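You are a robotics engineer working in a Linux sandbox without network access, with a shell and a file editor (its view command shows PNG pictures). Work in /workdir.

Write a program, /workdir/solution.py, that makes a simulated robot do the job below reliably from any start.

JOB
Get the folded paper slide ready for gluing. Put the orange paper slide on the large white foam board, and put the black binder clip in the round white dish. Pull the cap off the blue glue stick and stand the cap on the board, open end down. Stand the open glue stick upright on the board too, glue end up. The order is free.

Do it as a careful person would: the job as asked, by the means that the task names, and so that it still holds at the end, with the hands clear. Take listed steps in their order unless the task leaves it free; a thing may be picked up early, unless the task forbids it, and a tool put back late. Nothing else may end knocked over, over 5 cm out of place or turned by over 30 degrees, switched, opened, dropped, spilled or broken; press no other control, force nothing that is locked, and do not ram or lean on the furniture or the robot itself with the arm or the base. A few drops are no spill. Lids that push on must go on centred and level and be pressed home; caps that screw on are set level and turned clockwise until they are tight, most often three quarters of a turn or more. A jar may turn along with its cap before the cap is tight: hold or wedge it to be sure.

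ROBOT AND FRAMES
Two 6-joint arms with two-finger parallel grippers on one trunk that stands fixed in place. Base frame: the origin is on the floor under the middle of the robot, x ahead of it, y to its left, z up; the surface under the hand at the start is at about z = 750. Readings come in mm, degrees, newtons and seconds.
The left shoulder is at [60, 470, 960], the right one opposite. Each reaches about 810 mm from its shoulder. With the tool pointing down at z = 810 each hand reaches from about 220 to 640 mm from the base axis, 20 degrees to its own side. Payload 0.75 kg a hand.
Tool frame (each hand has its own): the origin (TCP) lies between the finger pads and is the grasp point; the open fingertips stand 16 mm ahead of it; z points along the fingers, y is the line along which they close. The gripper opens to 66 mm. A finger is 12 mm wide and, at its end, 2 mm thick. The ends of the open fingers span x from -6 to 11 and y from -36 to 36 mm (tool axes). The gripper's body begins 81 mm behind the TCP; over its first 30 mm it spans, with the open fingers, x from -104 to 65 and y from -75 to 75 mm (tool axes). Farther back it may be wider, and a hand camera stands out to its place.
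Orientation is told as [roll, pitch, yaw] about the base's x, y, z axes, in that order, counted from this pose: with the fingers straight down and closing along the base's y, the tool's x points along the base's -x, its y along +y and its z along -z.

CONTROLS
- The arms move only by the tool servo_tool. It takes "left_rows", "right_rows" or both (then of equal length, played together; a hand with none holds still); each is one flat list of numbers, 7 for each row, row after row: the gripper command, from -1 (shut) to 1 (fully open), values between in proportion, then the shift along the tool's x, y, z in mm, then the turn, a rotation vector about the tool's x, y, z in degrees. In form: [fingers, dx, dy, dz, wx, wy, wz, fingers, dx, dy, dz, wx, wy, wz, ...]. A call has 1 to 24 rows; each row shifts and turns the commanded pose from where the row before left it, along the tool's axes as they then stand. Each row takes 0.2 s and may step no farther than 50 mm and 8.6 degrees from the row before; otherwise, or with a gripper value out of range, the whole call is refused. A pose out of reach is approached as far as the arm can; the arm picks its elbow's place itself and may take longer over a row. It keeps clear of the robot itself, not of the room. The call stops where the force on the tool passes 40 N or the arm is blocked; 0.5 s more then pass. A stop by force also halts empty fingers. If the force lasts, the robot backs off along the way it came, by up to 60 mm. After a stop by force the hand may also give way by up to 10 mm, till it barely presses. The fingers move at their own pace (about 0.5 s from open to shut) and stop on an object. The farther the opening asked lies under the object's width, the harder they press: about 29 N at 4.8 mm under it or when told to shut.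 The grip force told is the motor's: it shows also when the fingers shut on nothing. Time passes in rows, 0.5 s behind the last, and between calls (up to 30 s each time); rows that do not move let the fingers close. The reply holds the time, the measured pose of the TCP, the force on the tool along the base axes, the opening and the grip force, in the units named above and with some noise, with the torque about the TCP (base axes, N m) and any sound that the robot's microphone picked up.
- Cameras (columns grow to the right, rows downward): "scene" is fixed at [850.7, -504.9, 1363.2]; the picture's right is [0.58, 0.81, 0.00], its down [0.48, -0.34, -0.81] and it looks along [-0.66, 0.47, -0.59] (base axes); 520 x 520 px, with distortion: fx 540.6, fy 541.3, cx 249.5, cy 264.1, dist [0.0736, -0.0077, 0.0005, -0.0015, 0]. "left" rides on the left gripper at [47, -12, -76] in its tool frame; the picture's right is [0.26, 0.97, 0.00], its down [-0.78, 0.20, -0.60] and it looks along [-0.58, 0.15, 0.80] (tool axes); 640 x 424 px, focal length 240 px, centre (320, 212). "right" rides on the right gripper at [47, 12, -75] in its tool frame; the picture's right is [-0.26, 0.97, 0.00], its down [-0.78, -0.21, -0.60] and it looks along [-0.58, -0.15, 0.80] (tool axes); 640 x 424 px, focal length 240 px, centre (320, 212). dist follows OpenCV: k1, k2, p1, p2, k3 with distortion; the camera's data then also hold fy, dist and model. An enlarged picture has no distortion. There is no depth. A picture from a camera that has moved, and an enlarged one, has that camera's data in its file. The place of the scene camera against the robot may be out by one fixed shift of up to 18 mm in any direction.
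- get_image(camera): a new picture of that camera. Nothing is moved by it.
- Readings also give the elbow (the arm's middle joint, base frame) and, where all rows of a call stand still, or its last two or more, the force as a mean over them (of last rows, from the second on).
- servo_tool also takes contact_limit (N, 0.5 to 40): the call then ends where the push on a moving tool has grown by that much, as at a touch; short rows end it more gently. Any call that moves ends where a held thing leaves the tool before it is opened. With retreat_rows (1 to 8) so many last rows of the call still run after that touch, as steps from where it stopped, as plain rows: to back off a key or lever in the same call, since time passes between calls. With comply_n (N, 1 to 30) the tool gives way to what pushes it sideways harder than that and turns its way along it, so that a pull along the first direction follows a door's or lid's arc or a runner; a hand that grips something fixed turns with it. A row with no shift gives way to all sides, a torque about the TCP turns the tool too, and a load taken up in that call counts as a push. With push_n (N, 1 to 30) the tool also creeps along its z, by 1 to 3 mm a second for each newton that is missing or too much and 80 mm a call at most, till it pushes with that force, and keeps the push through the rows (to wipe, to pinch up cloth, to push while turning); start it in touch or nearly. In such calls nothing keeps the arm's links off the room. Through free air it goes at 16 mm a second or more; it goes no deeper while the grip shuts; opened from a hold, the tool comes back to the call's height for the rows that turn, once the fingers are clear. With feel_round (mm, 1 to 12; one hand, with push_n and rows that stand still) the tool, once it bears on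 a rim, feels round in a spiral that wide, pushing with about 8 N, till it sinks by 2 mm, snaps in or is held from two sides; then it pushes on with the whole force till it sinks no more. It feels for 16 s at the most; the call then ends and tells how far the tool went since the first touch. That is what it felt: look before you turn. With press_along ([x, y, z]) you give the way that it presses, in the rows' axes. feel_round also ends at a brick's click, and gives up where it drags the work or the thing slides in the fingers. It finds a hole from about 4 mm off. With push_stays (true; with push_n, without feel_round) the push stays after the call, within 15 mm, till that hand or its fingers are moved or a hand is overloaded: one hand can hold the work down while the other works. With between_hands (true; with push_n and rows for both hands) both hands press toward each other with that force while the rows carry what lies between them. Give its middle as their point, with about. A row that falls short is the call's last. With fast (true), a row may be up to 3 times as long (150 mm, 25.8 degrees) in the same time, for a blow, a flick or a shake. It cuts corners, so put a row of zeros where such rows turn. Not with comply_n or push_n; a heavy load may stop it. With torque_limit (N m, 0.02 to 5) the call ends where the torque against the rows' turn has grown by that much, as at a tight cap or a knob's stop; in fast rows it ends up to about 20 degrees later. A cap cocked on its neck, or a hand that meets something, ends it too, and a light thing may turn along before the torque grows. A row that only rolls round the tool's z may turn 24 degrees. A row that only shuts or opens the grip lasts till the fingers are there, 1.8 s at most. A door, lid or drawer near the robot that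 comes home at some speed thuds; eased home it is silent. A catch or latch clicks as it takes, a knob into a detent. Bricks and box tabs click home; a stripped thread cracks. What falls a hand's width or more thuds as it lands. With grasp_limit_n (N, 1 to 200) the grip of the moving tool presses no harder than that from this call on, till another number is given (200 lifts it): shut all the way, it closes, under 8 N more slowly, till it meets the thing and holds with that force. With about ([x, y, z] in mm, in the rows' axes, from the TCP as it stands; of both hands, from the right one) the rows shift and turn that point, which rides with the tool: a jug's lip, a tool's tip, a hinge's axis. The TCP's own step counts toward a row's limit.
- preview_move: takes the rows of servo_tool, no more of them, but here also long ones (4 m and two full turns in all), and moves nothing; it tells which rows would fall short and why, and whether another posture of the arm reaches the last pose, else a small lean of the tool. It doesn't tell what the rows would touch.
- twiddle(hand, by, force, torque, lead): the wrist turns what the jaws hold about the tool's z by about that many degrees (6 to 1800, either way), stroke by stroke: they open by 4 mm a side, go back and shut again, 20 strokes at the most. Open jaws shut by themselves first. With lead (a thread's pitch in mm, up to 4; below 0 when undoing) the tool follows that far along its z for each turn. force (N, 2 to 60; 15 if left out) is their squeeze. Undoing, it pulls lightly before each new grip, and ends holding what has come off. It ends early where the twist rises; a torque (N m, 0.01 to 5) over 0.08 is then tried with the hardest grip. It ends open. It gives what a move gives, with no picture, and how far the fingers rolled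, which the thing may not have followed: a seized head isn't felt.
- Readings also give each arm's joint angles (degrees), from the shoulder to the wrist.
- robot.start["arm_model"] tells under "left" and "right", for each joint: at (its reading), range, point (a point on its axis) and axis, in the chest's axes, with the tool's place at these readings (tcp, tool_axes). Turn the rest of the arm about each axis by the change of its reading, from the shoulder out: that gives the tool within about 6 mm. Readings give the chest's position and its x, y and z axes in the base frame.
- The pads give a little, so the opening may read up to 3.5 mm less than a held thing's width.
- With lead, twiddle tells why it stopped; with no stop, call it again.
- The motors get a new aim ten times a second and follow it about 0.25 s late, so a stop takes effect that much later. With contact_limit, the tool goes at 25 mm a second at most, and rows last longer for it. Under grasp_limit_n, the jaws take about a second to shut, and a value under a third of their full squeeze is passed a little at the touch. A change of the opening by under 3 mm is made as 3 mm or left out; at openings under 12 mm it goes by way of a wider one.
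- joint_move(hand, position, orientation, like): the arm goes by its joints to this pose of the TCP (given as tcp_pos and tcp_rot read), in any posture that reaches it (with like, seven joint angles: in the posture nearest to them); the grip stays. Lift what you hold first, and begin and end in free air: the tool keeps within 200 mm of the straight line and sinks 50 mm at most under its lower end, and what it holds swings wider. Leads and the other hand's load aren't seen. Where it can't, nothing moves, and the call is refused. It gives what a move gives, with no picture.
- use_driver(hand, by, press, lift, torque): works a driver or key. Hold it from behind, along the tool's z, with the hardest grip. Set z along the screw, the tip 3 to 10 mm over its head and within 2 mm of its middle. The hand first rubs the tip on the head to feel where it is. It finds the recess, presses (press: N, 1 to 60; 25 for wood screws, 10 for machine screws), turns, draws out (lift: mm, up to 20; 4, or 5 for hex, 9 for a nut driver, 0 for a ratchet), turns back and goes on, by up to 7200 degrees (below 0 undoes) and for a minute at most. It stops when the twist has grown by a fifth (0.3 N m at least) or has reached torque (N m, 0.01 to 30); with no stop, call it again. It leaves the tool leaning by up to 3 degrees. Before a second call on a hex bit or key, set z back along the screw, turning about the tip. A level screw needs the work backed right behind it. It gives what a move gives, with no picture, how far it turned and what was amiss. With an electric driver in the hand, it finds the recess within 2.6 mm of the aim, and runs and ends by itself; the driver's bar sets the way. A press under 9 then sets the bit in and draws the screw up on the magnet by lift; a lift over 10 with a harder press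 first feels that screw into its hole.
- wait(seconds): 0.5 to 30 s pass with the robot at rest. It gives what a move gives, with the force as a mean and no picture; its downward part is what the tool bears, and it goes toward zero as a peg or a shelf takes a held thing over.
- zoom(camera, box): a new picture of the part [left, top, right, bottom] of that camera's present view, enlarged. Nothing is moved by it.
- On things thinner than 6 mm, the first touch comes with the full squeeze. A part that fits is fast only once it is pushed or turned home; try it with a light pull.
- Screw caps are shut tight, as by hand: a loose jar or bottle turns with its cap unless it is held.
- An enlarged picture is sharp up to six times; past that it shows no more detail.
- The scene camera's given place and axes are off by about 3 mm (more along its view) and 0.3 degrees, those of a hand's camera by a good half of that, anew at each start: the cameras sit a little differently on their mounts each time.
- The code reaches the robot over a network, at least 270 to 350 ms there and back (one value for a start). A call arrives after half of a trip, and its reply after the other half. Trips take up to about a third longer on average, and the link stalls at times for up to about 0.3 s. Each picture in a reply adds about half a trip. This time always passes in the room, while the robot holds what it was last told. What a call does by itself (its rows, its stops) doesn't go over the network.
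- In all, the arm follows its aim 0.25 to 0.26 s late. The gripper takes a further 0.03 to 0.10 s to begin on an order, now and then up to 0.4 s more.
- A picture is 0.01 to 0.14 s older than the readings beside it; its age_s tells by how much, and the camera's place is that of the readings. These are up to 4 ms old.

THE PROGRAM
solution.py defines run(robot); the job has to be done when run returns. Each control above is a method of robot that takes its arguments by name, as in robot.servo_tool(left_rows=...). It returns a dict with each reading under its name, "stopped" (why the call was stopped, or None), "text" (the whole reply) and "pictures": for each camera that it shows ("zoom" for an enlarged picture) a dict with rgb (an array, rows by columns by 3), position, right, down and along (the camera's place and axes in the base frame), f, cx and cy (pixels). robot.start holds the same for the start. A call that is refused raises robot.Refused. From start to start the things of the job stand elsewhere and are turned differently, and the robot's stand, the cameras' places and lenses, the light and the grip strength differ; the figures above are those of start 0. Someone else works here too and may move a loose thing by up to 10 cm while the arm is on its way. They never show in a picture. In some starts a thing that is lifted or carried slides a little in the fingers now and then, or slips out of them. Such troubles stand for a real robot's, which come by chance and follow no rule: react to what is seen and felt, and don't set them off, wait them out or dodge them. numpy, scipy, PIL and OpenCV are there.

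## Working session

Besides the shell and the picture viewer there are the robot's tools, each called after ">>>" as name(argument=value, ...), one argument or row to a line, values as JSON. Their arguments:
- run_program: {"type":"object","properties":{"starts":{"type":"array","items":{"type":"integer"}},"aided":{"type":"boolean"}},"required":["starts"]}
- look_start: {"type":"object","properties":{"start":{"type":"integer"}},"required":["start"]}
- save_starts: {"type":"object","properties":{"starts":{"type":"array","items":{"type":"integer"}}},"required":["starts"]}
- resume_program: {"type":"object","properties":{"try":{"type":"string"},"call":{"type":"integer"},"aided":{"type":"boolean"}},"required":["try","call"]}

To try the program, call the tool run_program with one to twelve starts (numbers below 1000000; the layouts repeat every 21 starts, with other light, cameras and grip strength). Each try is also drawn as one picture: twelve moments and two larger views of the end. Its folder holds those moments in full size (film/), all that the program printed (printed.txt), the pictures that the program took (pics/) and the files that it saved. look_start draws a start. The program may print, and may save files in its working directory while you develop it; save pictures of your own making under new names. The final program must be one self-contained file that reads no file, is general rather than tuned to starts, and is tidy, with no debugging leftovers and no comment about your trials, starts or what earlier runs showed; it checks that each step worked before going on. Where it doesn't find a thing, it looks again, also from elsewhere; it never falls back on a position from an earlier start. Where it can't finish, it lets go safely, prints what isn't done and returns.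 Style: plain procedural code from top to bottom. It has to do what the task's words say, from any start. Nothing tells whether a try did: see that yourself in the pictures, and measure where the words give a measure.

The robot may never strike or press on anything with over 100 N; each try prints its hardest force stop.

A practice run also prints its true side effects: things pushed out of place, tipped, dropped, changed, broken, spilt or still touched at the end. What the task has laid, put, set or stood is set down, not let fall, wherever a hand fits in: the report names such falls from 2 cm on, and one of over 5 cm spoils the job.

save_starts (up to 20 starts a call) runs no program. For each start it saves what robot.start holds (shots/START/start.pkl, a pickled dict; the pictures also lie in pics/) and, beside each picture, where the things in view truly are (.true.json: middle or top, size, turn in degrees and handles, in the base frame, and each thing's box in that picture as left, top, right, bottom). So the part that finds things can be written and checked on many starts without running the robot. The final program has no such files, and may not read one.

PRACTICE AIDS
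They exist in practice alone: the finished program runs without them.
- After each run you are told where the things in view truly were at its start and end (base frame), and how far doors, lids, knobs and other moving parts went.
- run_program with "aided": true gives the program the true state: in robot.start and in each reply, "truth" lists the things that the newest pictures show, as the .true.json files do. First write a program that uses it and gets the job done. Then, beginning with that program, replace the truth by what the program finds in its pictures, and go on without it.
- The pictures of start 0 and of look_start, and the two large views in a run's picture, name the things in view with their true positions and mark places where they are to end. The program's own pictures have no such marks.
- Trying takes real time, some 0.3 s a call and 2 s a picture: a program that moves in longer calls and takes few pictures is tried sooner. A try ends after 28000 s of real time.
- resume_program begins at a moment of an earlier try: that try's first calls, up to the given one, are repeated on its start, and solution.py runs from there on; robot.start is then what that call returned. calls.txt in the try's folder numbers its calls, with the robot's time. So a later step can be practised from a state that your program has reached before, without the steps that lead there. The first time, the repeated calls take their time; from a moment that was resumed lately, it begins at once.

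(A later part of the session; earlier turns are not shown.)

View /tmp/sc0.png

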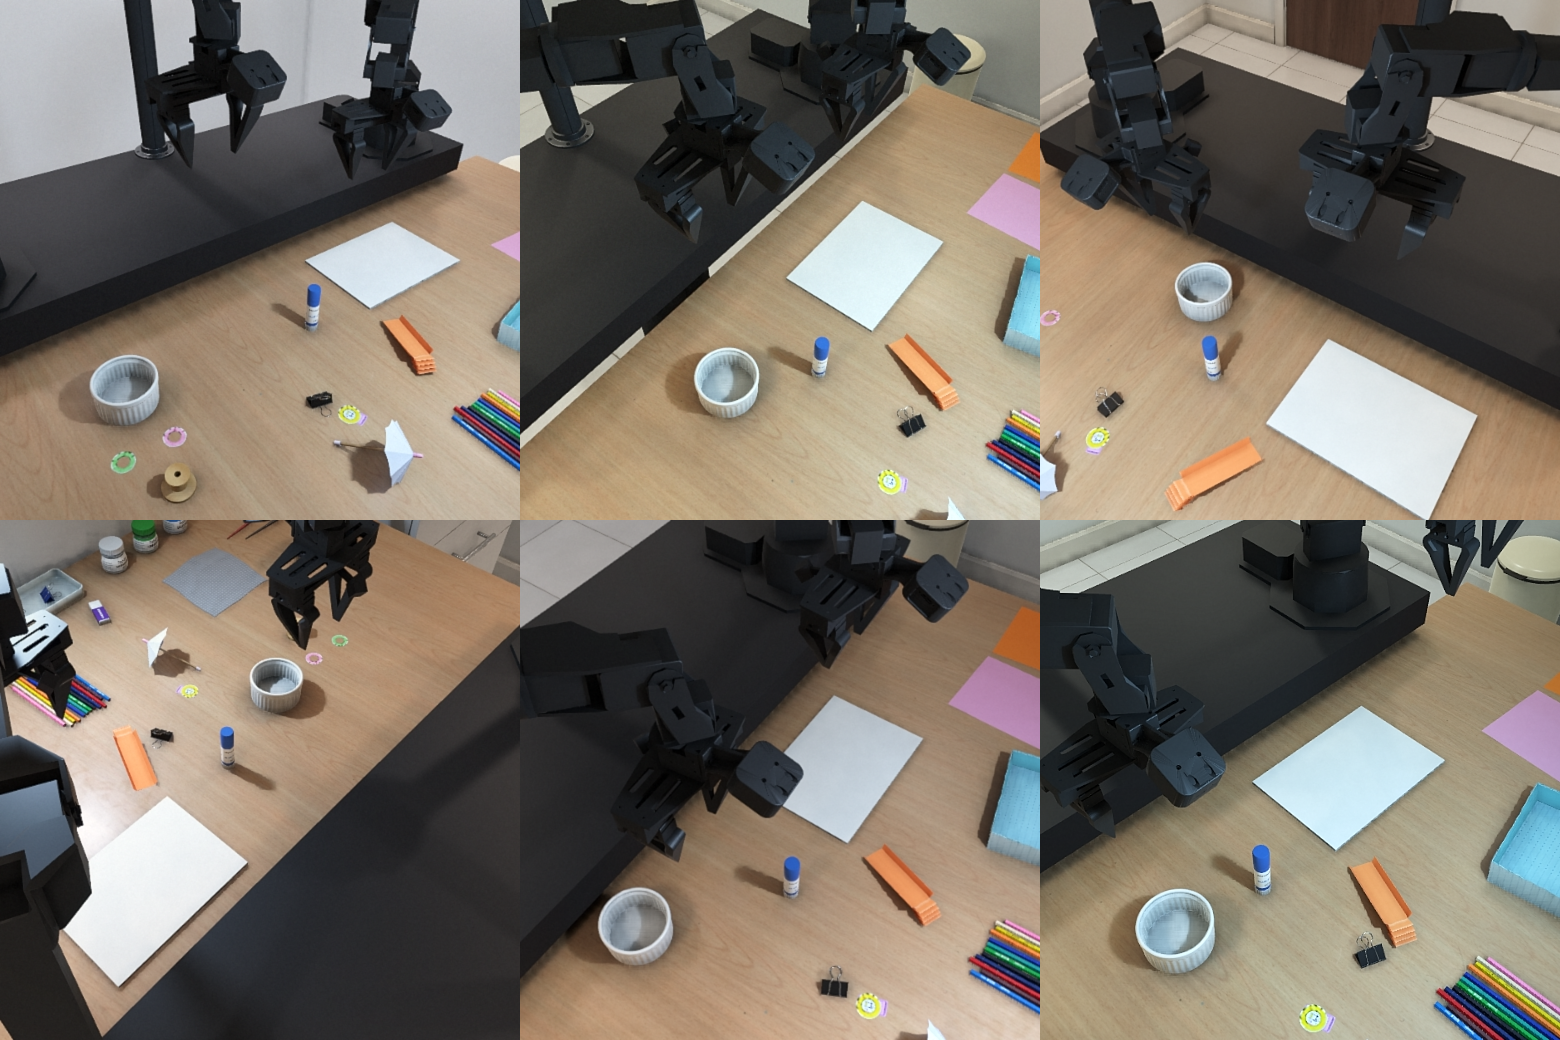

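View /tmp/sc1.png

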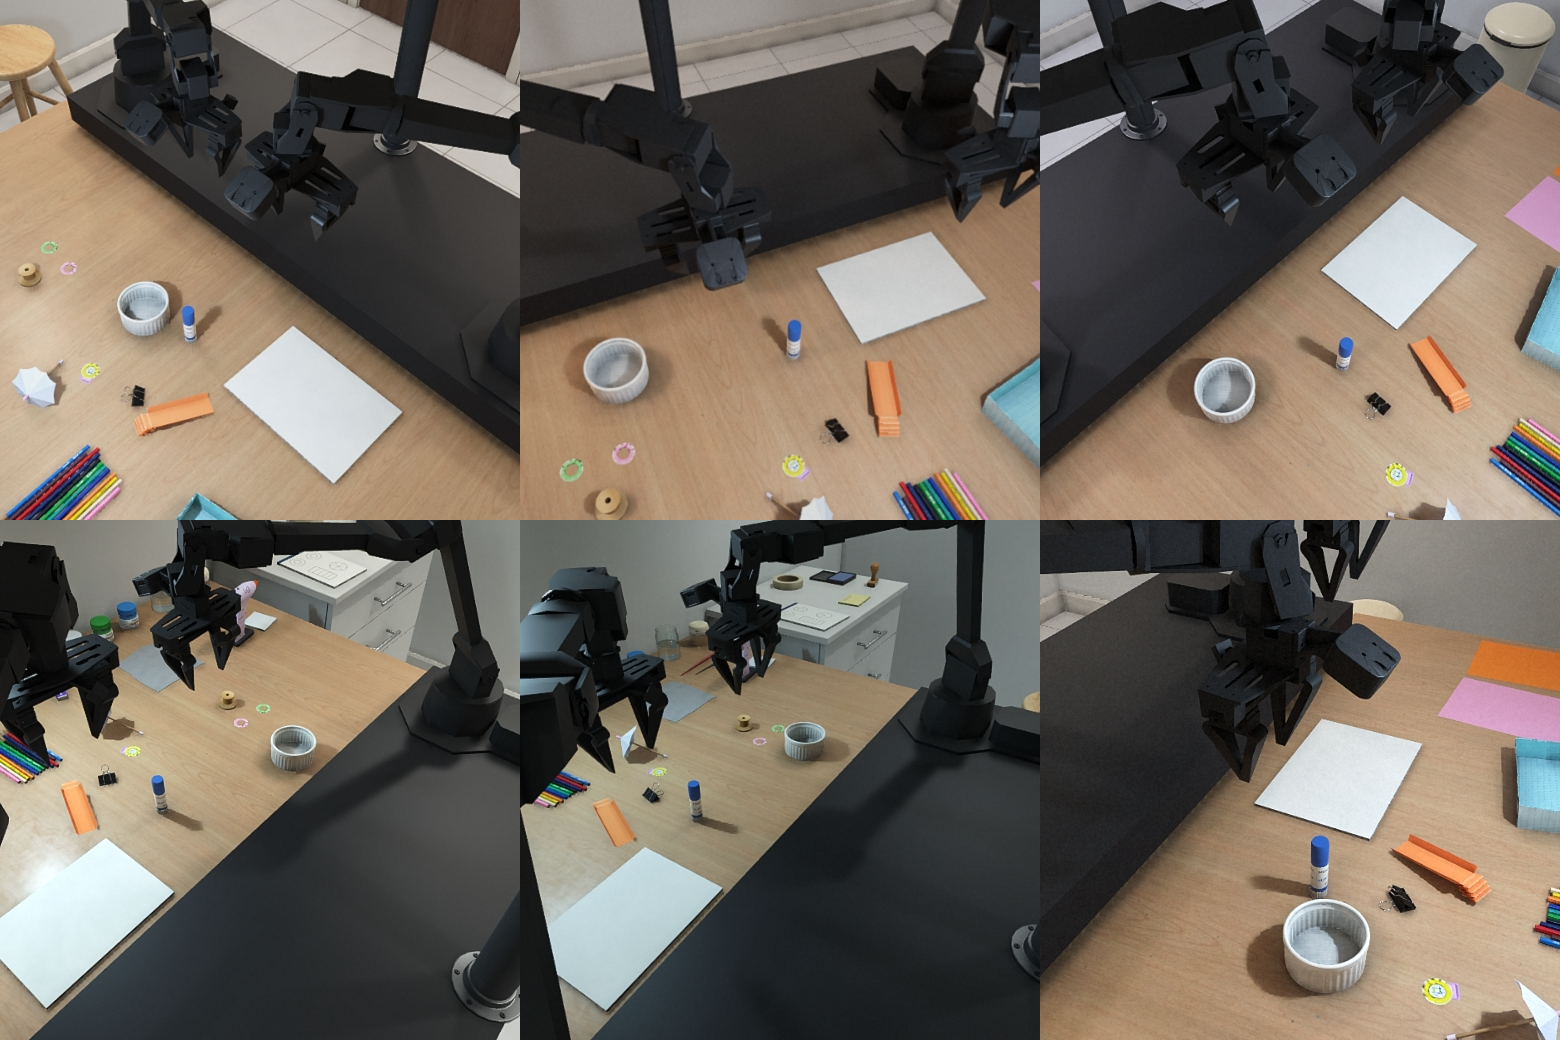

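View /tmp/sc2.png

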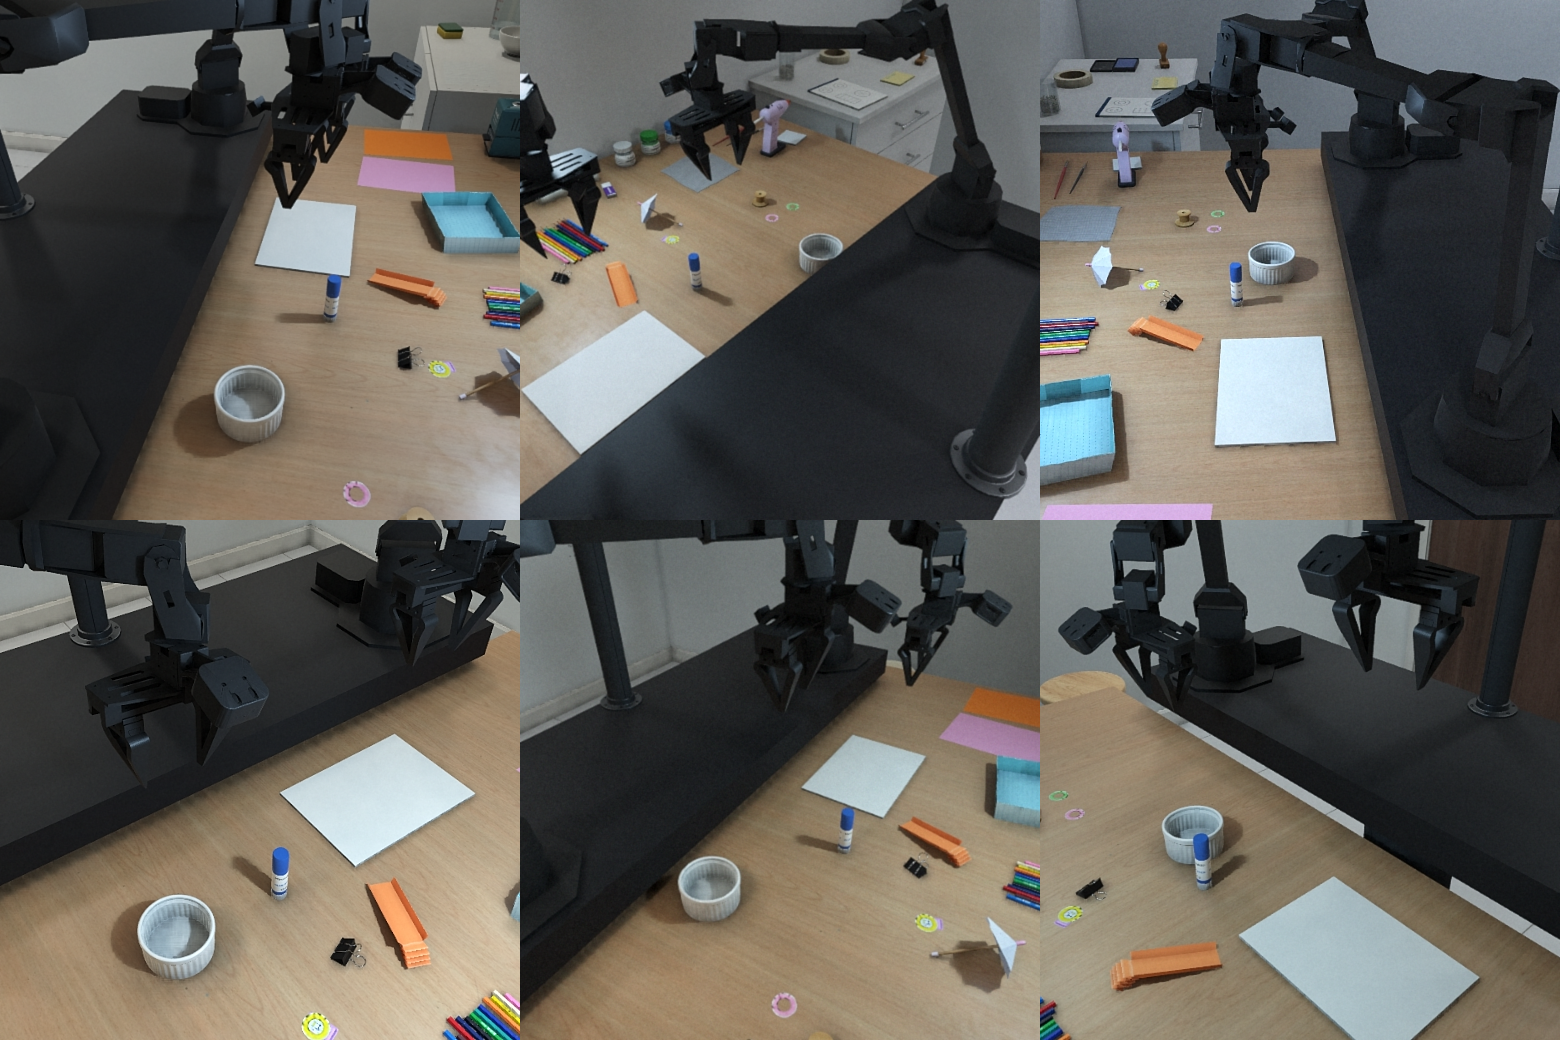

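```bash
cd /workdir; cat > solution.py <<'E'
import numpy as np, pickle
from scipy.spatial.transform import Rotation as Rot
R0=np.diag([-1.,1,-1])
def pose(r,h):
    return np.array(r[h+'_tcp_pos'],float), Rot.from_euler('xyz',r[h+'_tcp_rot'],degrees=True).as_matrix()@R0
def rows(p0,Ra,p1,Rb,g,step=30,astep=7,hold=0):
    rv=Rot.from_matrix(Ra.T@Rb).as_rotvec()
    n=int(max(1,np.ceil(np.linalg.norm(p1-p0)/step),np.ceil(np.degrees(np.linalg.norm(rv))/astep)))
    out=[];R=Ra
    for i in range(n):
        out+=[g,*(R.T@(p1-p0)/n),*np.degrees(rv/n)]
        R=R@Rot.from_rotvec(rv/n).as_matrix()
    out+=[g,0,0,0,0,0,0]*hold
    return [float(v) for v in out]
def proj(c,P):
    d=np.array(P)-c['position']; z=d@c['along']
    return np.array([c['cx']+c['f']*(d@c['right'])/z, c['cy']+c['f']*(d@c['down'])/z])
def run(robot):
    s=robot.start
    print(s.keys())
    T={t['name']:t for t in s['truth']} if isinstance(s['truth'],list) else s['truth']
    print(str(s['truth'])[:300])
    sc=s['pictures']['scene']
    for n,w in [('paper slide',45),('glue stick',40),('binder clip',30)]:
        u,v=proj(sc,T[n]['centre'])
        r=robot.zoom(camera='scene',box=[int(u-w),int(v-w),int(u+w),int(v+w)])
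        print({k:(v if k!='rgb' else v.shape) for k,v in r['pictures']['zoom'].items()})
    print(r['text'])
    r=s
    h='left'
    for tgt,rot in [([480,80,900],[0,0,0]),([480,80,830],[0,0,-20]),([480,80,830],[0,0,-20]),([480,80,830],[0,0,-20]),([480,80,810],[0,0,-70]),([480,80,900],[0,0,0])]:
        p,R=pose(r,h)
        Rb=Rot.from_euler('xyz',rot,degrees=True).as_matrix()@R0
        r=robot.servo_tool(left_rows=rows(p,R,np.array(tgt,float),Rb,1))
        print(tgt,rot,r['clock'],r[h+'_tcp_pos'],r[h+'_tcp_rot'],r[h+'_contact_force'],r['stopped'],list(r['pictures']))
        r=robot.servo_tool(left_rows=[1,0,0,0,0,0,0])
        print('   zero row',r['clock'],r[h+'_tcp_pos'],r[h+'_tcp_rot'],r[h+'_contact_force'])
        r=robot.get_image(camera='left')
        print('   img',r.get('clock'),r.get(h+'_tcp_pos'),r.get(h+'_tcp_rot'))
        r=robot.wait(seconds=0.5)
    print(r['text'])
    r=robot.servo_tool(left_rows=[1,0,0,0,0,0,0])
    print(r['text'])
    r=robot.preview_move(left_rows=[1,0,0,0,0,0,0,1,-500,0,0,0,0,0])
    print(r)
E
```

```text
(no output)
```

>>> run_program(
  starts=[0],
  aided=true,
)

```text
start 0: the program ran to its end; ended at 32 s after 29 calls; force stops 0; side effects: none; picture: runs/002_start0/film.png
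truly, at the start (base frame, mm): paper slide middle [506.0, 63.0, 761.0], its own corners [[450.0, 108.0, 758.0], [435.0, 73.0, 758.0], [544.0, 32.0, 750.0], [555.0, 57.0, 750.0]], 75% lying open; foam base board top [320.0, 200.0, 755.0], turned -90.0 degrees; binder clip middle [502.0, -120.0, 758.0], turned -15.0 degrees; ramekin middle [345.0, -339.0, 773.0], turned -60.0 degrees; glue stick middle [380.0, -30.0, 791.0], turned -90.0 degrees; glue stick cap middle [380.0, -30.0, 822.0], turned -90.0 degrees; foam base board middle [320.0, 200.0, 752.0], turned -90.0 degrees; blue glue stick knob middle [380.0, -30.0, 756.0], turned to -0.0 degrees (shut 0.0, open 720.0); black binder clip jaw middle [500.0, -120.0, 758.0], turned to -0.0 degrees (shut 0.0, open 38.0); black binder clip upper wire middle [508.0, -122.0, 766.0], turned to -0.0 degrees (shut 0.0, open 160.0); black binder clip lower wire middle [514.0, -123.0, 751.0], turned to -0.0 degrees (shut 0.0, open 160.0); paper swim ring middle [435.0, -315.0, 750.0], its own corners [[424.0, -304.0, 750.0], [424.0, -326.0, 750.0], [446.0, -326.0, 750.0], [446.0, -304.0, 750.0]], 100% lying open; paper air bed middle [546.0, -98.0, 750.0], its own corners [[530.0, -93.0, 750.0], [536.0, -112.0, 750.0], [566.0, -101.0, 750.0], [560.0, -83.0, 750.0]], 100% lying open; paper swim ring middle [543.0, -102.0, 750.0], its own corners [[532.0, -91.0, 750.0], [532.0, -113.0, 750.0], [554.0, -113.0, 750.0], [554.0, -91.0, 750.0]], 100% lying open; paper pool middle [619.0, 285.0, 767.0], turned -80.0 degrees; wooden parasol stand middle [500.0, -345.0, 763.0], turned -90.0 degrees
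truly, at the end (base frame, mm): paper slide middle [506.0, 63.0, 761.0], its own corners [[450.0, 108.0, 758.0], [435.0, 73.0, 758.0], [544.0, 32.0, 750.0], [555.0, 57.0, 750.0]], 75% lying open; foam base board top [320.0, 200.0, 755.0], turned -90.0 degrees; binder clip middle [502.0, -120.0, 758.0], turned -15.0 degrees; ramekin middle [345.0, -339.0, 773.0], turned -60.0 degrees; glue stick middle [380.0, -30.0, 791.0], turned -90.0 degrees; glue stick cap middle [380.0, -30.0, 822.0], turned -90.0 degrees; blue glue stick knob middle [380.0, -30.0, 756.0], turned to -0.0 degrees (shut 0.0, open 720.0); paper air bed middle [546.0, -98.0, 750.0], its own corners [[530.0, -93.0, 750.0], [536.0, -112.0, 750.0], [566.0, -101.0, 750.0], [560.0, -83.0, 750.0]], 100% lying open; paper swim ring middle [543.0, -102.0, 750.0], its own corners [[532.0, -91.0, 750.0], [532.0, -113.0, 750.0], [554.0, -113.0, 750.0], [554.0, -91.0, 750.0]], 100% lying open; black binder clip upper wire middle [508.0, -122.0, 766.0], turned to -0.0 degrees (shut 0.0, open 160.0); foam base board middle [320.0, 200.0, 752.0], turned -90.0 degrees; black binder clip jaw middle [500.0, -120.0, 758.0], turned to -0.0 degrees (shut 0.0, open 38.0); black binder clip lower wire middle [514.0, -123.0, 751.0], turned to -0.0 degrees (shut 0.0, open 160.0); coloured pencil middle [702.0, 45.0, 753.0], turned 4.0 degrees; coloured pencil middle [708.0, 68.0, 753.0], turned 5.0 degrees; coloured pencil middle [706.0, 28.0, 753.0], turned 3.0 degrees
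truly, parts that move: blue glue stick knob turns from 0 (shut) to 720 (open) degrees: -0 at the start, -0 to -0 on the way, -0 at the end; black binder clip jaw turns from 0 (shut) to 38 (open) degrees: -0 at the start, -0 to -0 on the way, -0 at the end; black binder clip upper wire turns from 0 (shut) to 160 (open) degrees: -0 at the start, -0 to -0 on the way, -0 at the end; black binder clip lower wire turns from 0 (shut) to 160 (open) degrees: -0 at the start, -0 to -0 on the way, -0 at the end
ame': 'ramekin', 'centre': [345.0, -339.0, 773.0], 'size': [90.0, 88.0, 46.0], 'yaw': -60.0, 'tilt': 0, 'foot_top_z': [750.0, 796.0]}, {'name': 'glue stick', 'centre': [380.0, -30.0, 791.0], 'size': [20.0, 20.0, 58.0], 'yaw': -90.0, 'tilt': 0, 'foot_top_z': [762.0, 820.0]}, {'name': 'glue stick cap', 'centre': [380.0, -30.0, 822.0], 'size': [21.0, 21.0, 23.0], 'yaw': -90.0, 'tilt': 0, 'foot_top_z': [810.0, 833.0]}, {'name': 'blue glue stick knob', 'centre': [380.0, -30.0, 756.0], 'handles': [[380.0, -30.0, 756.0]], 'moves': 'turns', 'axis': [0.0, 0.0, 1.0], 'pivot': [380.0, -30.0, 750.0], 'now': -0.0, 'shut_open': [0.0, 720.0]}, {'name': 'paper air bed', 'centre': [546.0, -98.0, 750.0], 'corners': [[566.0, -101.0, 750.0], [560.0, -83.0, 750.0], [528.0, -96.0, 750.0], [533.0, -111.0, 750.0]], 'top_z': 750.0, 'own_corners': [[530.0, -93.0, 750.0], [536.0, -112.0, 750.0], [566.0, -101.0, 750.0], [560.0, -83.0, 750.0]], 'lies_open': 1.0}, {'name': 'paper swim ring', 'centre': [543.0, -102.0, 750.0], 'corners': [[559.0, -102.0, 750.0], [543.0, -86.0, 750.0], [529.0, -96.0, 750.0], [543.0, -117.0, 750.0]], 'top_z': 750.0, 'own_corners': [[532.0, -91.0, 750.0], [532.0, -113.0, 750.0], [554.0, -113.0, 750.0], [554.0, -91.0, 750.0]], 'lies_open': 1.0}, {'name': 'black binder clip upper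 wire', 'centre': [508.0, -122.0, 766.0], 'handles': [[516.0, -124.0, 773.0]], 'moves': 'turns', 'axis': [-0.26, -0.96, 0.0], 'pivot': [493.0, -118.0, 753.0], 'now': -0.0, 'shut_open': [0.0, 160.0]}, {'name': 'foam base board', 'centre': [320.0, 200.0, 752.0], 'size': [240.0, 170.0, 5.0], 'yaw': -90.0, 'tilt': 0, 'foot_top_z': [750.0, 755.0]}, {'name': 'black binder clip jaw', 'centre': [500.0, -120.0, 758.0], 'moves': 'turns', 'axis': [0.26, 0.96, 0.0], 'pivot': [507.0, -121.0, 764.0], 'now': -0.0, 'shut_open': [0.0, 38.0]}, {'name': 'black binder clip lower wire', 'centre': [514.0, -123.0, 751.0], 'handles': [[523.0, -126.0, 751.0]], 'moves': 'turns', 'axis': [0.26, 0.96, 0.0], 'pivot': [494.0, -118.0, 751.0], 'now': -0.0, 'shut_open': [0.0, 160.0]}, {'name': 'coloured pencil', 'centre': [702.0, 45.0, 753.0], 'size': [146.0, 7.0, 6.0], 'yaw': 4.0, 'tilt': 0, 'foot_top_z': [750.0, 756.0]}, {'name': 'coloured pencil', 'centre': [708.0, 68.0, 753.0], 'size': [158.0, 7.0, 6.0], 'yaw': 5.0, 'tilt': 0, 'foot_top_z': [750.0, 756.0]}, {'name': 'coloured pencil', 'centre': [706.0, 28.0, 753.0], 'size': [173.0, 7.0, 6.0], 'yaw': 3.0, 'tilt': 0, 'foot_top_z': [750.0, 756.0]}], 'pictures': {}}
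```

```bash
cd /workdir; ls runs/002_start0 runs/002_start0/pics; cut -c1-700 runs/002_start0/printed.txt; cat runs/002_start0/calls.txt | cut -c1-200 | head -12
```

```text
runs/002_start0:
calls.txt
film
film.png
pics
printed.txt
solution.py

runs/002_start0/pics:
000_left.json
000_left.png
000_right.json
000_right.png
000_scene.json
000_scene.png
001_zoom.json
001_zoom.png
002_zoom.json
002_zoom.png
003_zoom.json
003_zoom.png
006_left.json
006_left.png
011_left.json
011_left.png
016_left.json
016_left.png
021_left.json
021_left.png
026_left.json
026_left.png
031_left.json
031_left.png
dict_keys(['stopped', 'text', 'clock', 'left_tcp_pos', 'left_tcp_rot', 'left_contact_force', 'left_ft_torque', 'left_opening', 'left_gripper_force', 'left_joint angles', 'left_elbow', 'right_tcp_pos', 'right_tcp_rot', 'right_contact_force', 'right_ft_torque', 'right_opening', 'right_gripper_force', 'right_joint angles', 'right_elbow', 'chest position', 'chest axes', 'truth', 'pictures', 'arm_model'])
[{'name': 'paper slide', 'centre': [506.0, 63.0, 761.0], 'corners': [[561.0, 55.0, 757.0], [450.0, 108.0, 758.0], [435.0, 73.0, 758.0], [550.0, 29.0, 757.0]], 'top_z': 776.0, 'own_corners': [[450.0, 108.0, 758.0], [435.0, 73.0, 758.0], [544.0, 32.0, 750.0], [555.0, 57.0, 750.0]], 'lies_open': 0.75},
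{'position': array([ 850.7, -504.9, 1363.2]), 'right': array([0.5833, 0.8123, 0.    ]), 'down': array([ 0.4784, -0.3436, -0.8081]), 'along': array([-0.6564,  0.4714, -0.589 ]), 'f': 3143.2, 'cx': -694.4, 'cy': -200.4, 'age_s': 0.029, 'rgb': (520, 520, 3)}
{'position': array([ 850.7, -504.9, 1363.2]), 'right': array([0.5833, 0.8123, 0.    ]), 'down': array([ 0.4784, -0.3436, -0.8081]), 'along': array([-0.6564,  0.4714, -0.589 ]), 'f': 3525.1, 'cx': -185.9, 'cy': -38.5, 'age_s': 0.043, 'rgb': (520, 520, 3)}
{'position': array([ 850.7, -504.9, 1363.2]), 'right': array([0.5833, 0.8123, 0.    ]), 'down': array([ 0.4784, -0.3436, -0.8081]), 'along': array([-0.6564,  0.4714, -0.589 ]), 'f': 4701.7, 'cx': -402.0, 'cy': -895.3, 'age_s': 0.034, 'rgb': (520, 520, 3)}
8.70 times; it has an f, cx and cy of its own
[480, 80, 900] [0, 0, 0] 3.5 [479.8, 78.8, 902.6] [-0.2, 0.0, -0.1] [2.2, -3.3, 4.4] None []
   zero row 4.5 [480.3, 78.5, 902.6] [-0.3, -0.1, -0.1] [-9.1, 7.9, -0.3]
   img None None None
[480, 80, 830] [0, 0, -20] 7.8 [480.8, 79.4, 836.3] [-0.2, -0.2, -19.7] [4.3, -4.8, 5.3] None []
   zero row 8.9 [480.7, 79.5, 835.3] [-0.2, -0.2, -19.9] [3.9, -4.2, 5.3]
   img None None None
[480, 80, 830] [0, 0, -20] 11.7 [480.8, 79.9, 831.6] [-0.3, -0.2, -19.9] [5.4, -4.7, 6.0] None []
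   zero row 12.8 [480.7, 80.0, 831.1] [-0.2, -0.2, -19.9] [4.6, -3.7, 5.6]
   img None None None
[480, 80, 830] [0, 0, -20] 15.7 [480.9, 80.3, 829.9] [0.2, -0.3, -19.9] [-0.5, 1.1, 3.0] None []
   zero row 16.7 [480.5, 80.6, 829.6] [0.3, -0.2, -19.9] [-0.9, 2.0, 3.9]
   img None None None
[480, 80, 810] [0, 0, -70] 21.1 [478.8, 79.3, 808.9] [-0.2, 0.1, -70.0] [-11.0, 10.5, 2.2] None []
   zero row 22.1 [478.7, 79.4, 808.5] [-0.2, 0.1, -70.1] [-11.3, 8.4, 1.7]
   img None None None
[480, 80, 900] [0, 0, 0] 27.1 [476.7, 82.4, 875.1] [1.8, 2.0, -0.8] [-3.4, 1.7, -8.9] None []
   zero row 28.2 [477.1, 82.3, 876.6] [1.7, 1.8, -0.5] [8.4, -7.4, -4.7]
   img None None None
clock: 30.0
left_tcp_pos: [477.2, 82.1, 877.2]
left_tcp_rot: [1.6, 1.8, -0.5]
left_contact_force: [6.9, -8.8, -4.3]
left_mean force: [8.29, -7.79, -4.88]
left_ft_torque: [-0.03, -0.08, -0.07]
left_opening: 65.9
left_gripper_force: 0.0
left_joint angles: [42.9, 54.3, 0.0, 37.6, 0.1, 90.5, 42.3]
left_elbow: [264.0, 281.0, 1087.0]
right_tcp_pos: [315.0, -163.0, 1072.8]
right_tcp_rot: [-0.5, 0.3, 0.0]
right_contact_force: [-0.6, -0.3, -0.4]
right_mean force: [-0.5, -0.52, -0.57]
right_ft_torque: [0.0, -0.08, 0.01]
right_opening: 65.9
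right_gripper_force: 0.0
right_joint angles: [50.3, 8.3, 0.0, 77.1, 0.0, 95.2, 50.2]
right_elbow: [125.2, -390.9, 1248.2]
chest position: [-0.1, 0.0, 959.8]
chest axes: [[1.0, 0.0, 0.0], [0.0, 1.0, 0.0], [0.0, 0.0, 1.0]]
clock: 31.1
left_tcp_pos: [477.3, 82.1, 877.7]
left_tcp_rot: [1.6, 1.7, -0.5]
left_contact_force: [8.5, -7.7, -4.7]
left_mean force: [8.55, -8.55, -4.58]
left_ft_torque: [-0.04, -0.03, -0.01]
left_opening: 65.9
left_gripper_force: 0.1
left_joint angles: [42.9, 54.2, 0.0, 37.6, 0.1, 90.5, 42.3]
left_elbow: [264.0, 281.0, 1087.0]
right_tcp_pos: [315.0, -163.0, 1072.8]
right_tcp_rot: [-0.5, 0.3, 0.0]
right_contact_force: [-0.4, -1.4, -0.1]
right_mean force: [-0.4, -0.51, -0.34]
right_ft_torque: [0.0, -0.02, -0.05]
right_opening: 65.9
right_gripper_force: 0.1
right_joint angles: [50.3, 8.3, 0.0, 77.1, 0.0, 95.2, 50.2]
right_elbow: [125.2, -390.9, 1248.2]
left joints allow a turn about the tool's z of: [210.0, -130.0]
chest position: [-0.1, 0.0, 959.8]
chest axes: [[1.0, 0.0, 0.0], [0.0, 1.0, 0.0], [0.0, 0.0, 1.0]]
{'stopped': None, 'text': 'left hand would fall short: row 2 (row 2: the arm is stretched; short by 477.0 mm and 0.0 degrees; no clear posture reaches the last pose from here)', 'left hand would fall short': 'row 2 (row 2: the arm is stretched; short by 477.0 mm and 0.0 degrees; no clear posture reaches the last pose from here)', 'truth': [{'name': 'paper slide', 'centre': [506.0, 63.0, 761.0], 'corners': [[561.0, 55.0, 757.0], [450.0, 108.0, 758.0], [435.0, 73.0, 758.0], [550.0, 29.0, 757.0]], 'top_z': 776.0, 'own_corners': [[450.0, 108.0, 758.0], [435.0, 73.0, 758.0], [544.0, 32.0, 750.0], [555.0, 57.0, 750.0]], 'lies_open': 0.75}, {'name': 'foam base board', 'top': [320.0, 200.0, 755.0], 
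1 0.2 s zoom
2 0.7 s zoom
3 1.2 s zoom
4 3.5 s servo_tool
5 4.5 s servo_tool
6 4.9 s get_image
7 6.4 s wait
8 7.8 s servo_tool
9 8.9 s servo_tool
10 9.2 s get_image
11 10.7 s wait
12 11.7 s servo_tool
```

```bash
cd /workdir; cat > mont.py <<'E'
import sys
from PIL import Image
def mont(files,out,cols=3,scale=1.0):
    ims=[Image.open(f).convert('RGB') for f in files]
    ims=[i.resize((int(i.width*scale),int(i.height*scale)),Image.LANCZOS) for i in ims]
    w=max(i.width for i in ims);h=max(i.height for i in ims)
    rows=(len(ims)+cols-1)//cols
    M=Image.new('RGB',(w*cols,h*rows))
    for k,i in enumerate(ims): M.paste(i,((k%cols)*w,(k//cols)*h))
    M.save(out)
if __name__=='__main__':
    mont(sys.argv[4:],sys.argv[1],int(sys.argv[2]),float(sys.argv[3]))
E
P=runs/002_start0/pics; python3 mont.py /tmp/a.png 3 1 $P/00[123]_zoom.png; python3 mont.py /tmp/b.png 2 1 $P/006_left.png $P/016_left.png $P/026_left.png $P/031_left.png
```

```text
(no output)
```

View /tmp/a.png

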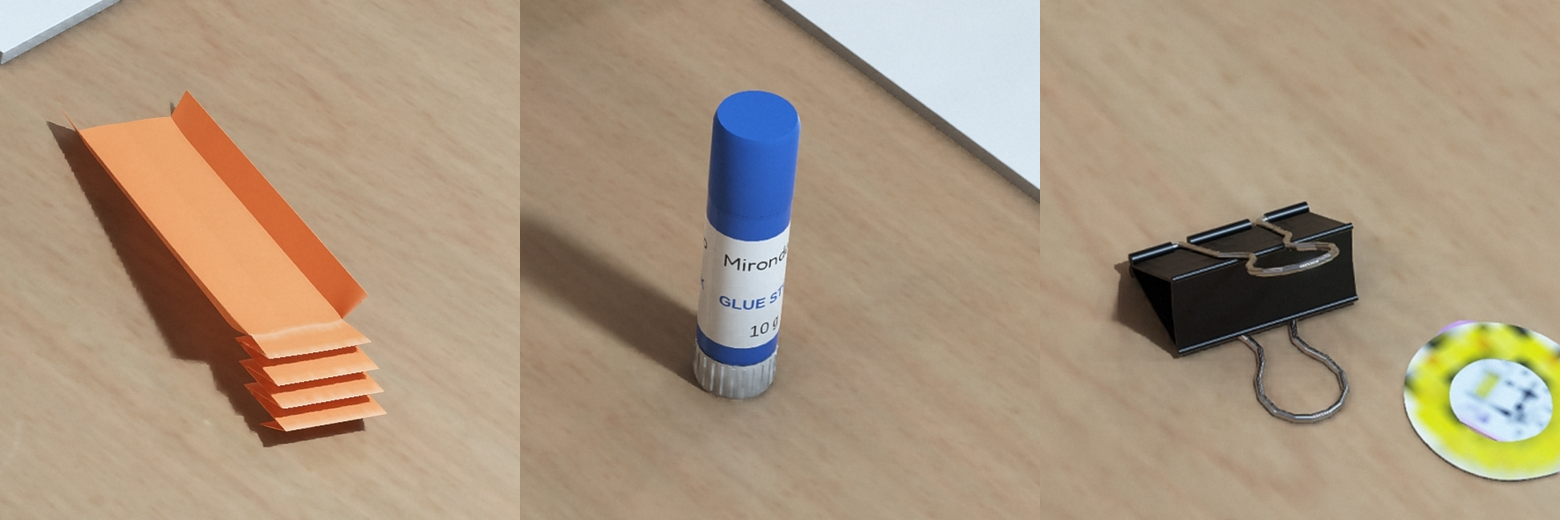

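View /tmp/b.png

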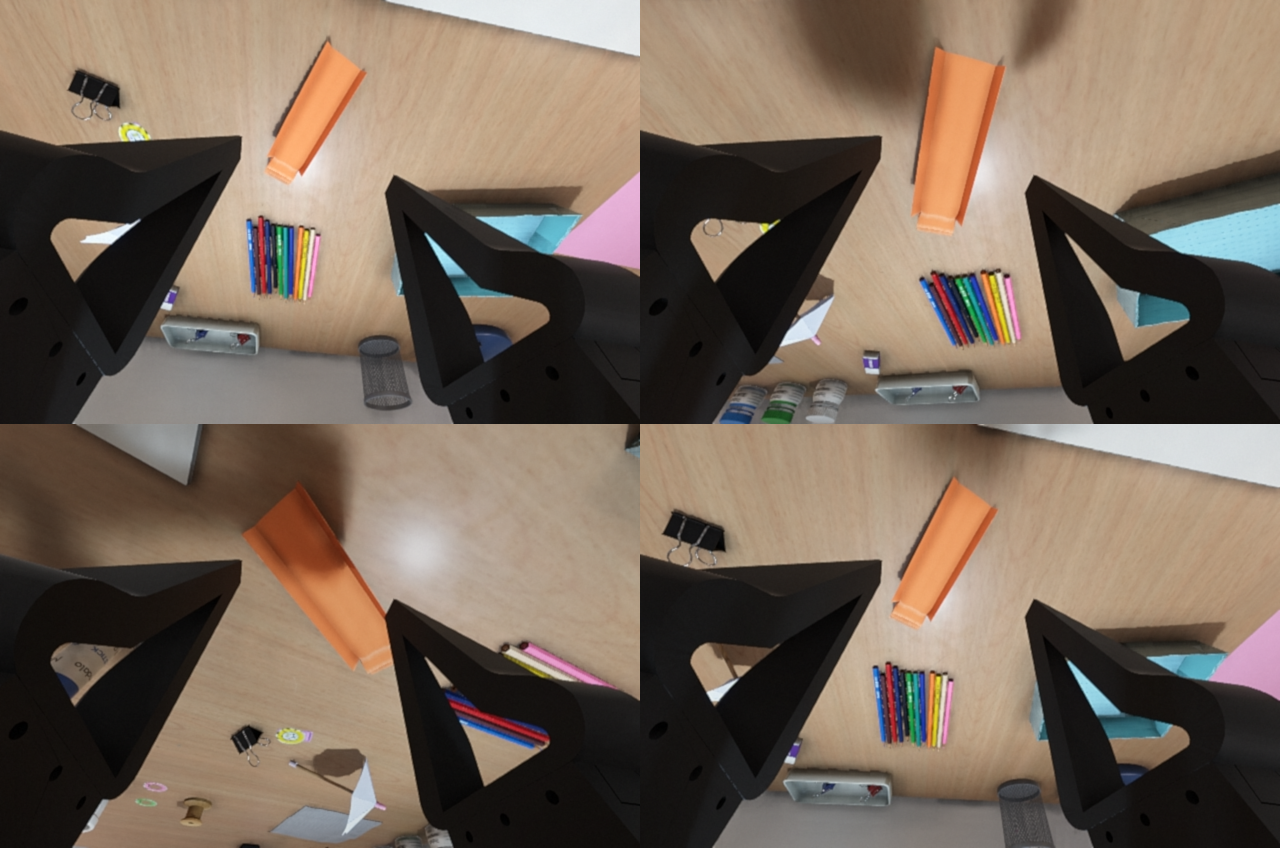

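```bash
cd /workdir; cat > devlib.py <<'E'
import numpy as np, pickle
from scipy.spatial.transform import Rotation as Rot
R0=np.diag([-1.,1,-1])
SH={'left':np.array([60.,470]),'right':np.array([60.,-470])}
def pose(r,h):
    return np.array(r[h+'_tcp_pos'],float), Rot.from_euler('xyz',r[h+'_tcp_rot'],degrees=True).as_matrix()@R0
def ori(az,tilt,roll=0):
    return Rot.from_euler('ZYX',[az,-tilt,roll],degrees=True).as_matrix()@R0
def rows(p0,Ra,p1,Rb,g,step=30,astep=7,hold=0):
    rv=Rot.from_matrix(Ra.T@Rb).as_rotvec()
    n=int(max(1,np.ceil(np.linalg.norm(p1-p0)/step),np.ceil(np.degrees(np.linalg.norm(rv))/astep)))
    out=[];R=Ra
    for i in range(n):
        out+=[g,*(R.T@(p1-p0)/n),*np.degrees(rv/n)]
        R=R@Rot.from_rotvec(rv/n).as_matrix()
    out+=[g,0,0,0,0,0,0]*hold
    return [float(v) for v in out]
def proj(c,P):
    d=np.array(P)-c['position']; z=d@c['along']
    return np.stack([c['cx']+c['f']*(d@c['right'])/z, c['cy']+c['f']*(d@c['down'])/z],-1)
def fk(m,q):
    R=np.eye(3);t=np.zeros(3);ax=[];pt=[]
    for i in range(7):
        a=np.array(m['axis'][i],float)
        if not a.any(): continue
        a/=np.linalg.norm(a);p=np.array(m['point'][i],float)+[0,0,960]
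        ax.append(R@a);pt.append(R@p+t)
        Ri=Rot.from_rotvec(a*np.radians(q[i]-m['at'][i])).as_matrix()
        t=t+R@(p-Ri@p);R=R@Ri
    P=R@(np.array(m['tcp'])+[0,0,960])+t
    U,_,V=np.linalg.svd(np.array(m['tool_axes']).T)
    J=np.array([np.r_[np.cross(a,P-p),a] for a,p in zip(ax,pt)]).T
    return P,R@U@V,J
IDX=[0,1,3,4,5,6]
def ik(m,p,R,q):
    q=np.array(q,float)
    for _ in range(30):
        P,Q,J=fk(m,q)
        e=np.r_[p-P,Rot.from_matrix(R@Q.T).as_rotvec()]
        W=np.array([1,1,1,200,200,200.])
        A=J*W[:,None]
        d=np.linalg.solve(A.T@A+1*np.eye(6),A.T@(e*W))
        q[IDX]+=np.degrees(np.clip(d,-.3,.3))
        if np.abs(d).max()<1e-6: break
    return q
E
{ cat devlib.py; cat <<'E'
def run(robot):
    s=robot.start
    cmd={h:list(pose(s,h)) for h in SH}
    log=[]
    def go(h,p,R,tag,**k):
        rw=rows(*cmd[h],np.array(p,float),R,1,**k)
        for i in range(0,len(rw),168):
            r=robot.servo_tool(**{h+'_rows':rw[i:i+168]})
        cmd[h]=[np.array(p,float),R]
        if r['stopped']: print(tag,r['stopped'])
        log.append(dict(h=h,tag=tag,cp=cmd[h][0],cR=R,r={k:v for k,v in r.items() if k not in('truth','pictures')}))
        return r
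    for h,p0,R in [('left',[420,130,880],ori(-40,0)),('right',[400,-130,900],ori(55,55))]:
        p0=np.array(p0,float)
        go(h,p0,R,'goto')
        for a in (2,0,1):
            e=np.eye(3)[a]
            for d in [5,10,15,20,25,30,25,20,15,10,5,0,-5,-10,-15,-20,-25,-30,-25,-20,-15,-10,-5,0]:
                go(h,p0+d*e,R,f'ax{a}')
        for a in (0,1,2):
            e=np.eye(3)[a]
            for d in [2,4,6,4,2,0,-2,-4,-6,-4,-2,0]:
                go(h,p0,Rot.from_rotvec(e*np.radians(d)).as_matrix()@R,f'rot{a}')
        go(h,s[h+'_tcp_pos'],ori(0,0),'back')
    pickle.dump(dict(log=log,model=s['arm_model']),open('log.pkl','wb'))
E
} > solution.py
```

```text
(no output)
```

>>> run_program(
  starts=[0],
)

```text
start 0: the program ran to its end; ended at 241 s after 220 calls; force stops 0; side effects: none; picture: runs/003_start0/film.png
truly, at the start (base frame, mm): paper slide middle [506.0, 63.0, 761.0], its own corners [[450.0, 108.0, 758.0], [435.0, 73.0, 758.0], [544.0, 32.0, 750.0], [555.0, 57.0, 750.0]], 75% lying open; foam base board top [320.0, 200.0, 755.0], turned -90.0 degrees; binder clip middle [502.0, -120.0, 758.0], turned -15.0 degrees; ramekin middle [345.0, -339.0, 773.0], turned -60.0 degrees; glue stick middle [380.0, -30.0, 791.0], turned -90.0 degrees; glue stick cap middle [380.0, -30.0, 822.0], turned -90.0 degrees; foam base board middle [320.0, 200.0, 752.0], turned -90.0 degrees; blue glue stick knob middle [380.0, -30.0, 756.0], turned to -0.0 degrees (shut 0.0, open 720.0); black binder clip jaw middle [500.0, -120.0, 758.0], turned to -0.0 degrees (shut 0.0, open 38.0); black binder clip upper wire middle [508.0, -122.0, 766.0], turned to -0.0 degrees (shut 0.0, open 160.0); black binder clip lower wire middle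 [514.0, -123.0, 751.0], turned to -0.0 degrees (shut 0.0, open 160.0); paper swim ring middle [435.0, -315.0, 750.0], its own corners [[424.0, -304.0, 750.0], [424.0, -326.0, 750.0], [446.0, -326.0, 750.0], [446.0, -304.0, 750.0]], 100% lying open; paper air bed middle [546.0, -98.0, 750.0], its own corners [[530.0, -93.0, 750.0], [536.0, -112.0, 750.0], [566.0, -101.0, 750.0], [560.0, -83.0, 750.0]], 100% lying open; paper swim ring middle [543.0, -102.0, 750.0], its own corners [[532.0, -91.0, 750.0], [532.0, -113.0, 750.0], [554.0, -113.0, 750.0], [554.0, -91.0, 750.0]], 100% lying open; paper pool middle [619.0, 285.0, 767.0], turned -80.0 degrees; wooden parasol stand middle [500.0, -345.0, 763.0], turned -90.0 degrees
truly, at the end (base frame, mm): paper slide middle [506.0, 63.0, 761.0], its own corners [[450.0, 108.0, 758.0], [435.0, 73.0, 758.0], [544.0, 32.0, 750.0], [555.0, 57.0, 750.0]], 75% lying open; foam base board top [320.0, 200.0, 755.0], turned -90.0 degrees; binder clip middle [502.0, -120.0, 758.0], turned -15.0 degrees; ramekin middle [345.0, -339.0, 773.0], turned -60.0 degrees; glue stick middle [380.0, -30.0, 791.0], turned -90.0 degrees; glue stick cap middle [380.0, -30.0, 822.0], turned -90.0 degrees; foam base board middle [320.0, 200.0, 752.0], turned -90.0 degrees; blue glue stick knob middle [380.0, -30.0, 756.0], turned to -0.0 degrees (shut 0.0, open 720.0); black binder clip jaw middle [500.0, -120.0, 758.0], turned to -0.0 degrees (shut 0.0, open 38.0); black binder clip upper wire middle [508.0, -122.0, 766.0], turned to -0.0 degrees (shut 0.0, open 160.0); black binder clip lower wire middle [514.0, -123.0, 751.0], turned to -0.0 degrees (shut 0.0, open 160.0); paper air bed middle [546.0, -98.0, 750.0], its own corners [[530.0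, -93.0, 750.0], [536.0, -112.0, 750.0], [566.0, -101.0, 750.0], [560.0, -83.0, 750.0]], 100% lying open; paper swim ring middle [543.0, -102.0, 750.0], its own corners [[532.0, -91.0, 750.0], [532.0, -113.0, 750.0], [554.0, -113.0, 750.0], [554.0, -91.0, 750.0]], 100% lying open; paper pool middle [619.0, 285.0, 767.0], turned -80.0 degrees; paper swim ring middle [435.0, -315.0, 750.0], its own corners [[424.0, -304.0, 750.0], [424.0, -326.0, 750.0], [446.0, -326.0, 750.0], [446.0, -304.0, 750.0]], 100% lying open; paper parasol middle [612.0, -126.0, 774.0], turned -75.0 degrees
truly, parts that move: blue glue stick knob turns from 0 (shut) to 720 (open) degrees: -0 at the start, -0 to -0 on the way, -0 at the end; black binder clip jaw turns from 0 (shut) to 38 (open) degrees: -0 at the start, -0 to -0 on the way, -0 at the end; black binder clip upper wire turns from 0 (shut) to 160 (open) degrees: -0 at the start, -0 to -0 on the way, -0 at the end; black binder clip lower wire turns from 0 (shut) to 160 (open) degrees: -0 at the start, -0 to -0 on the way, -0 at the end
```

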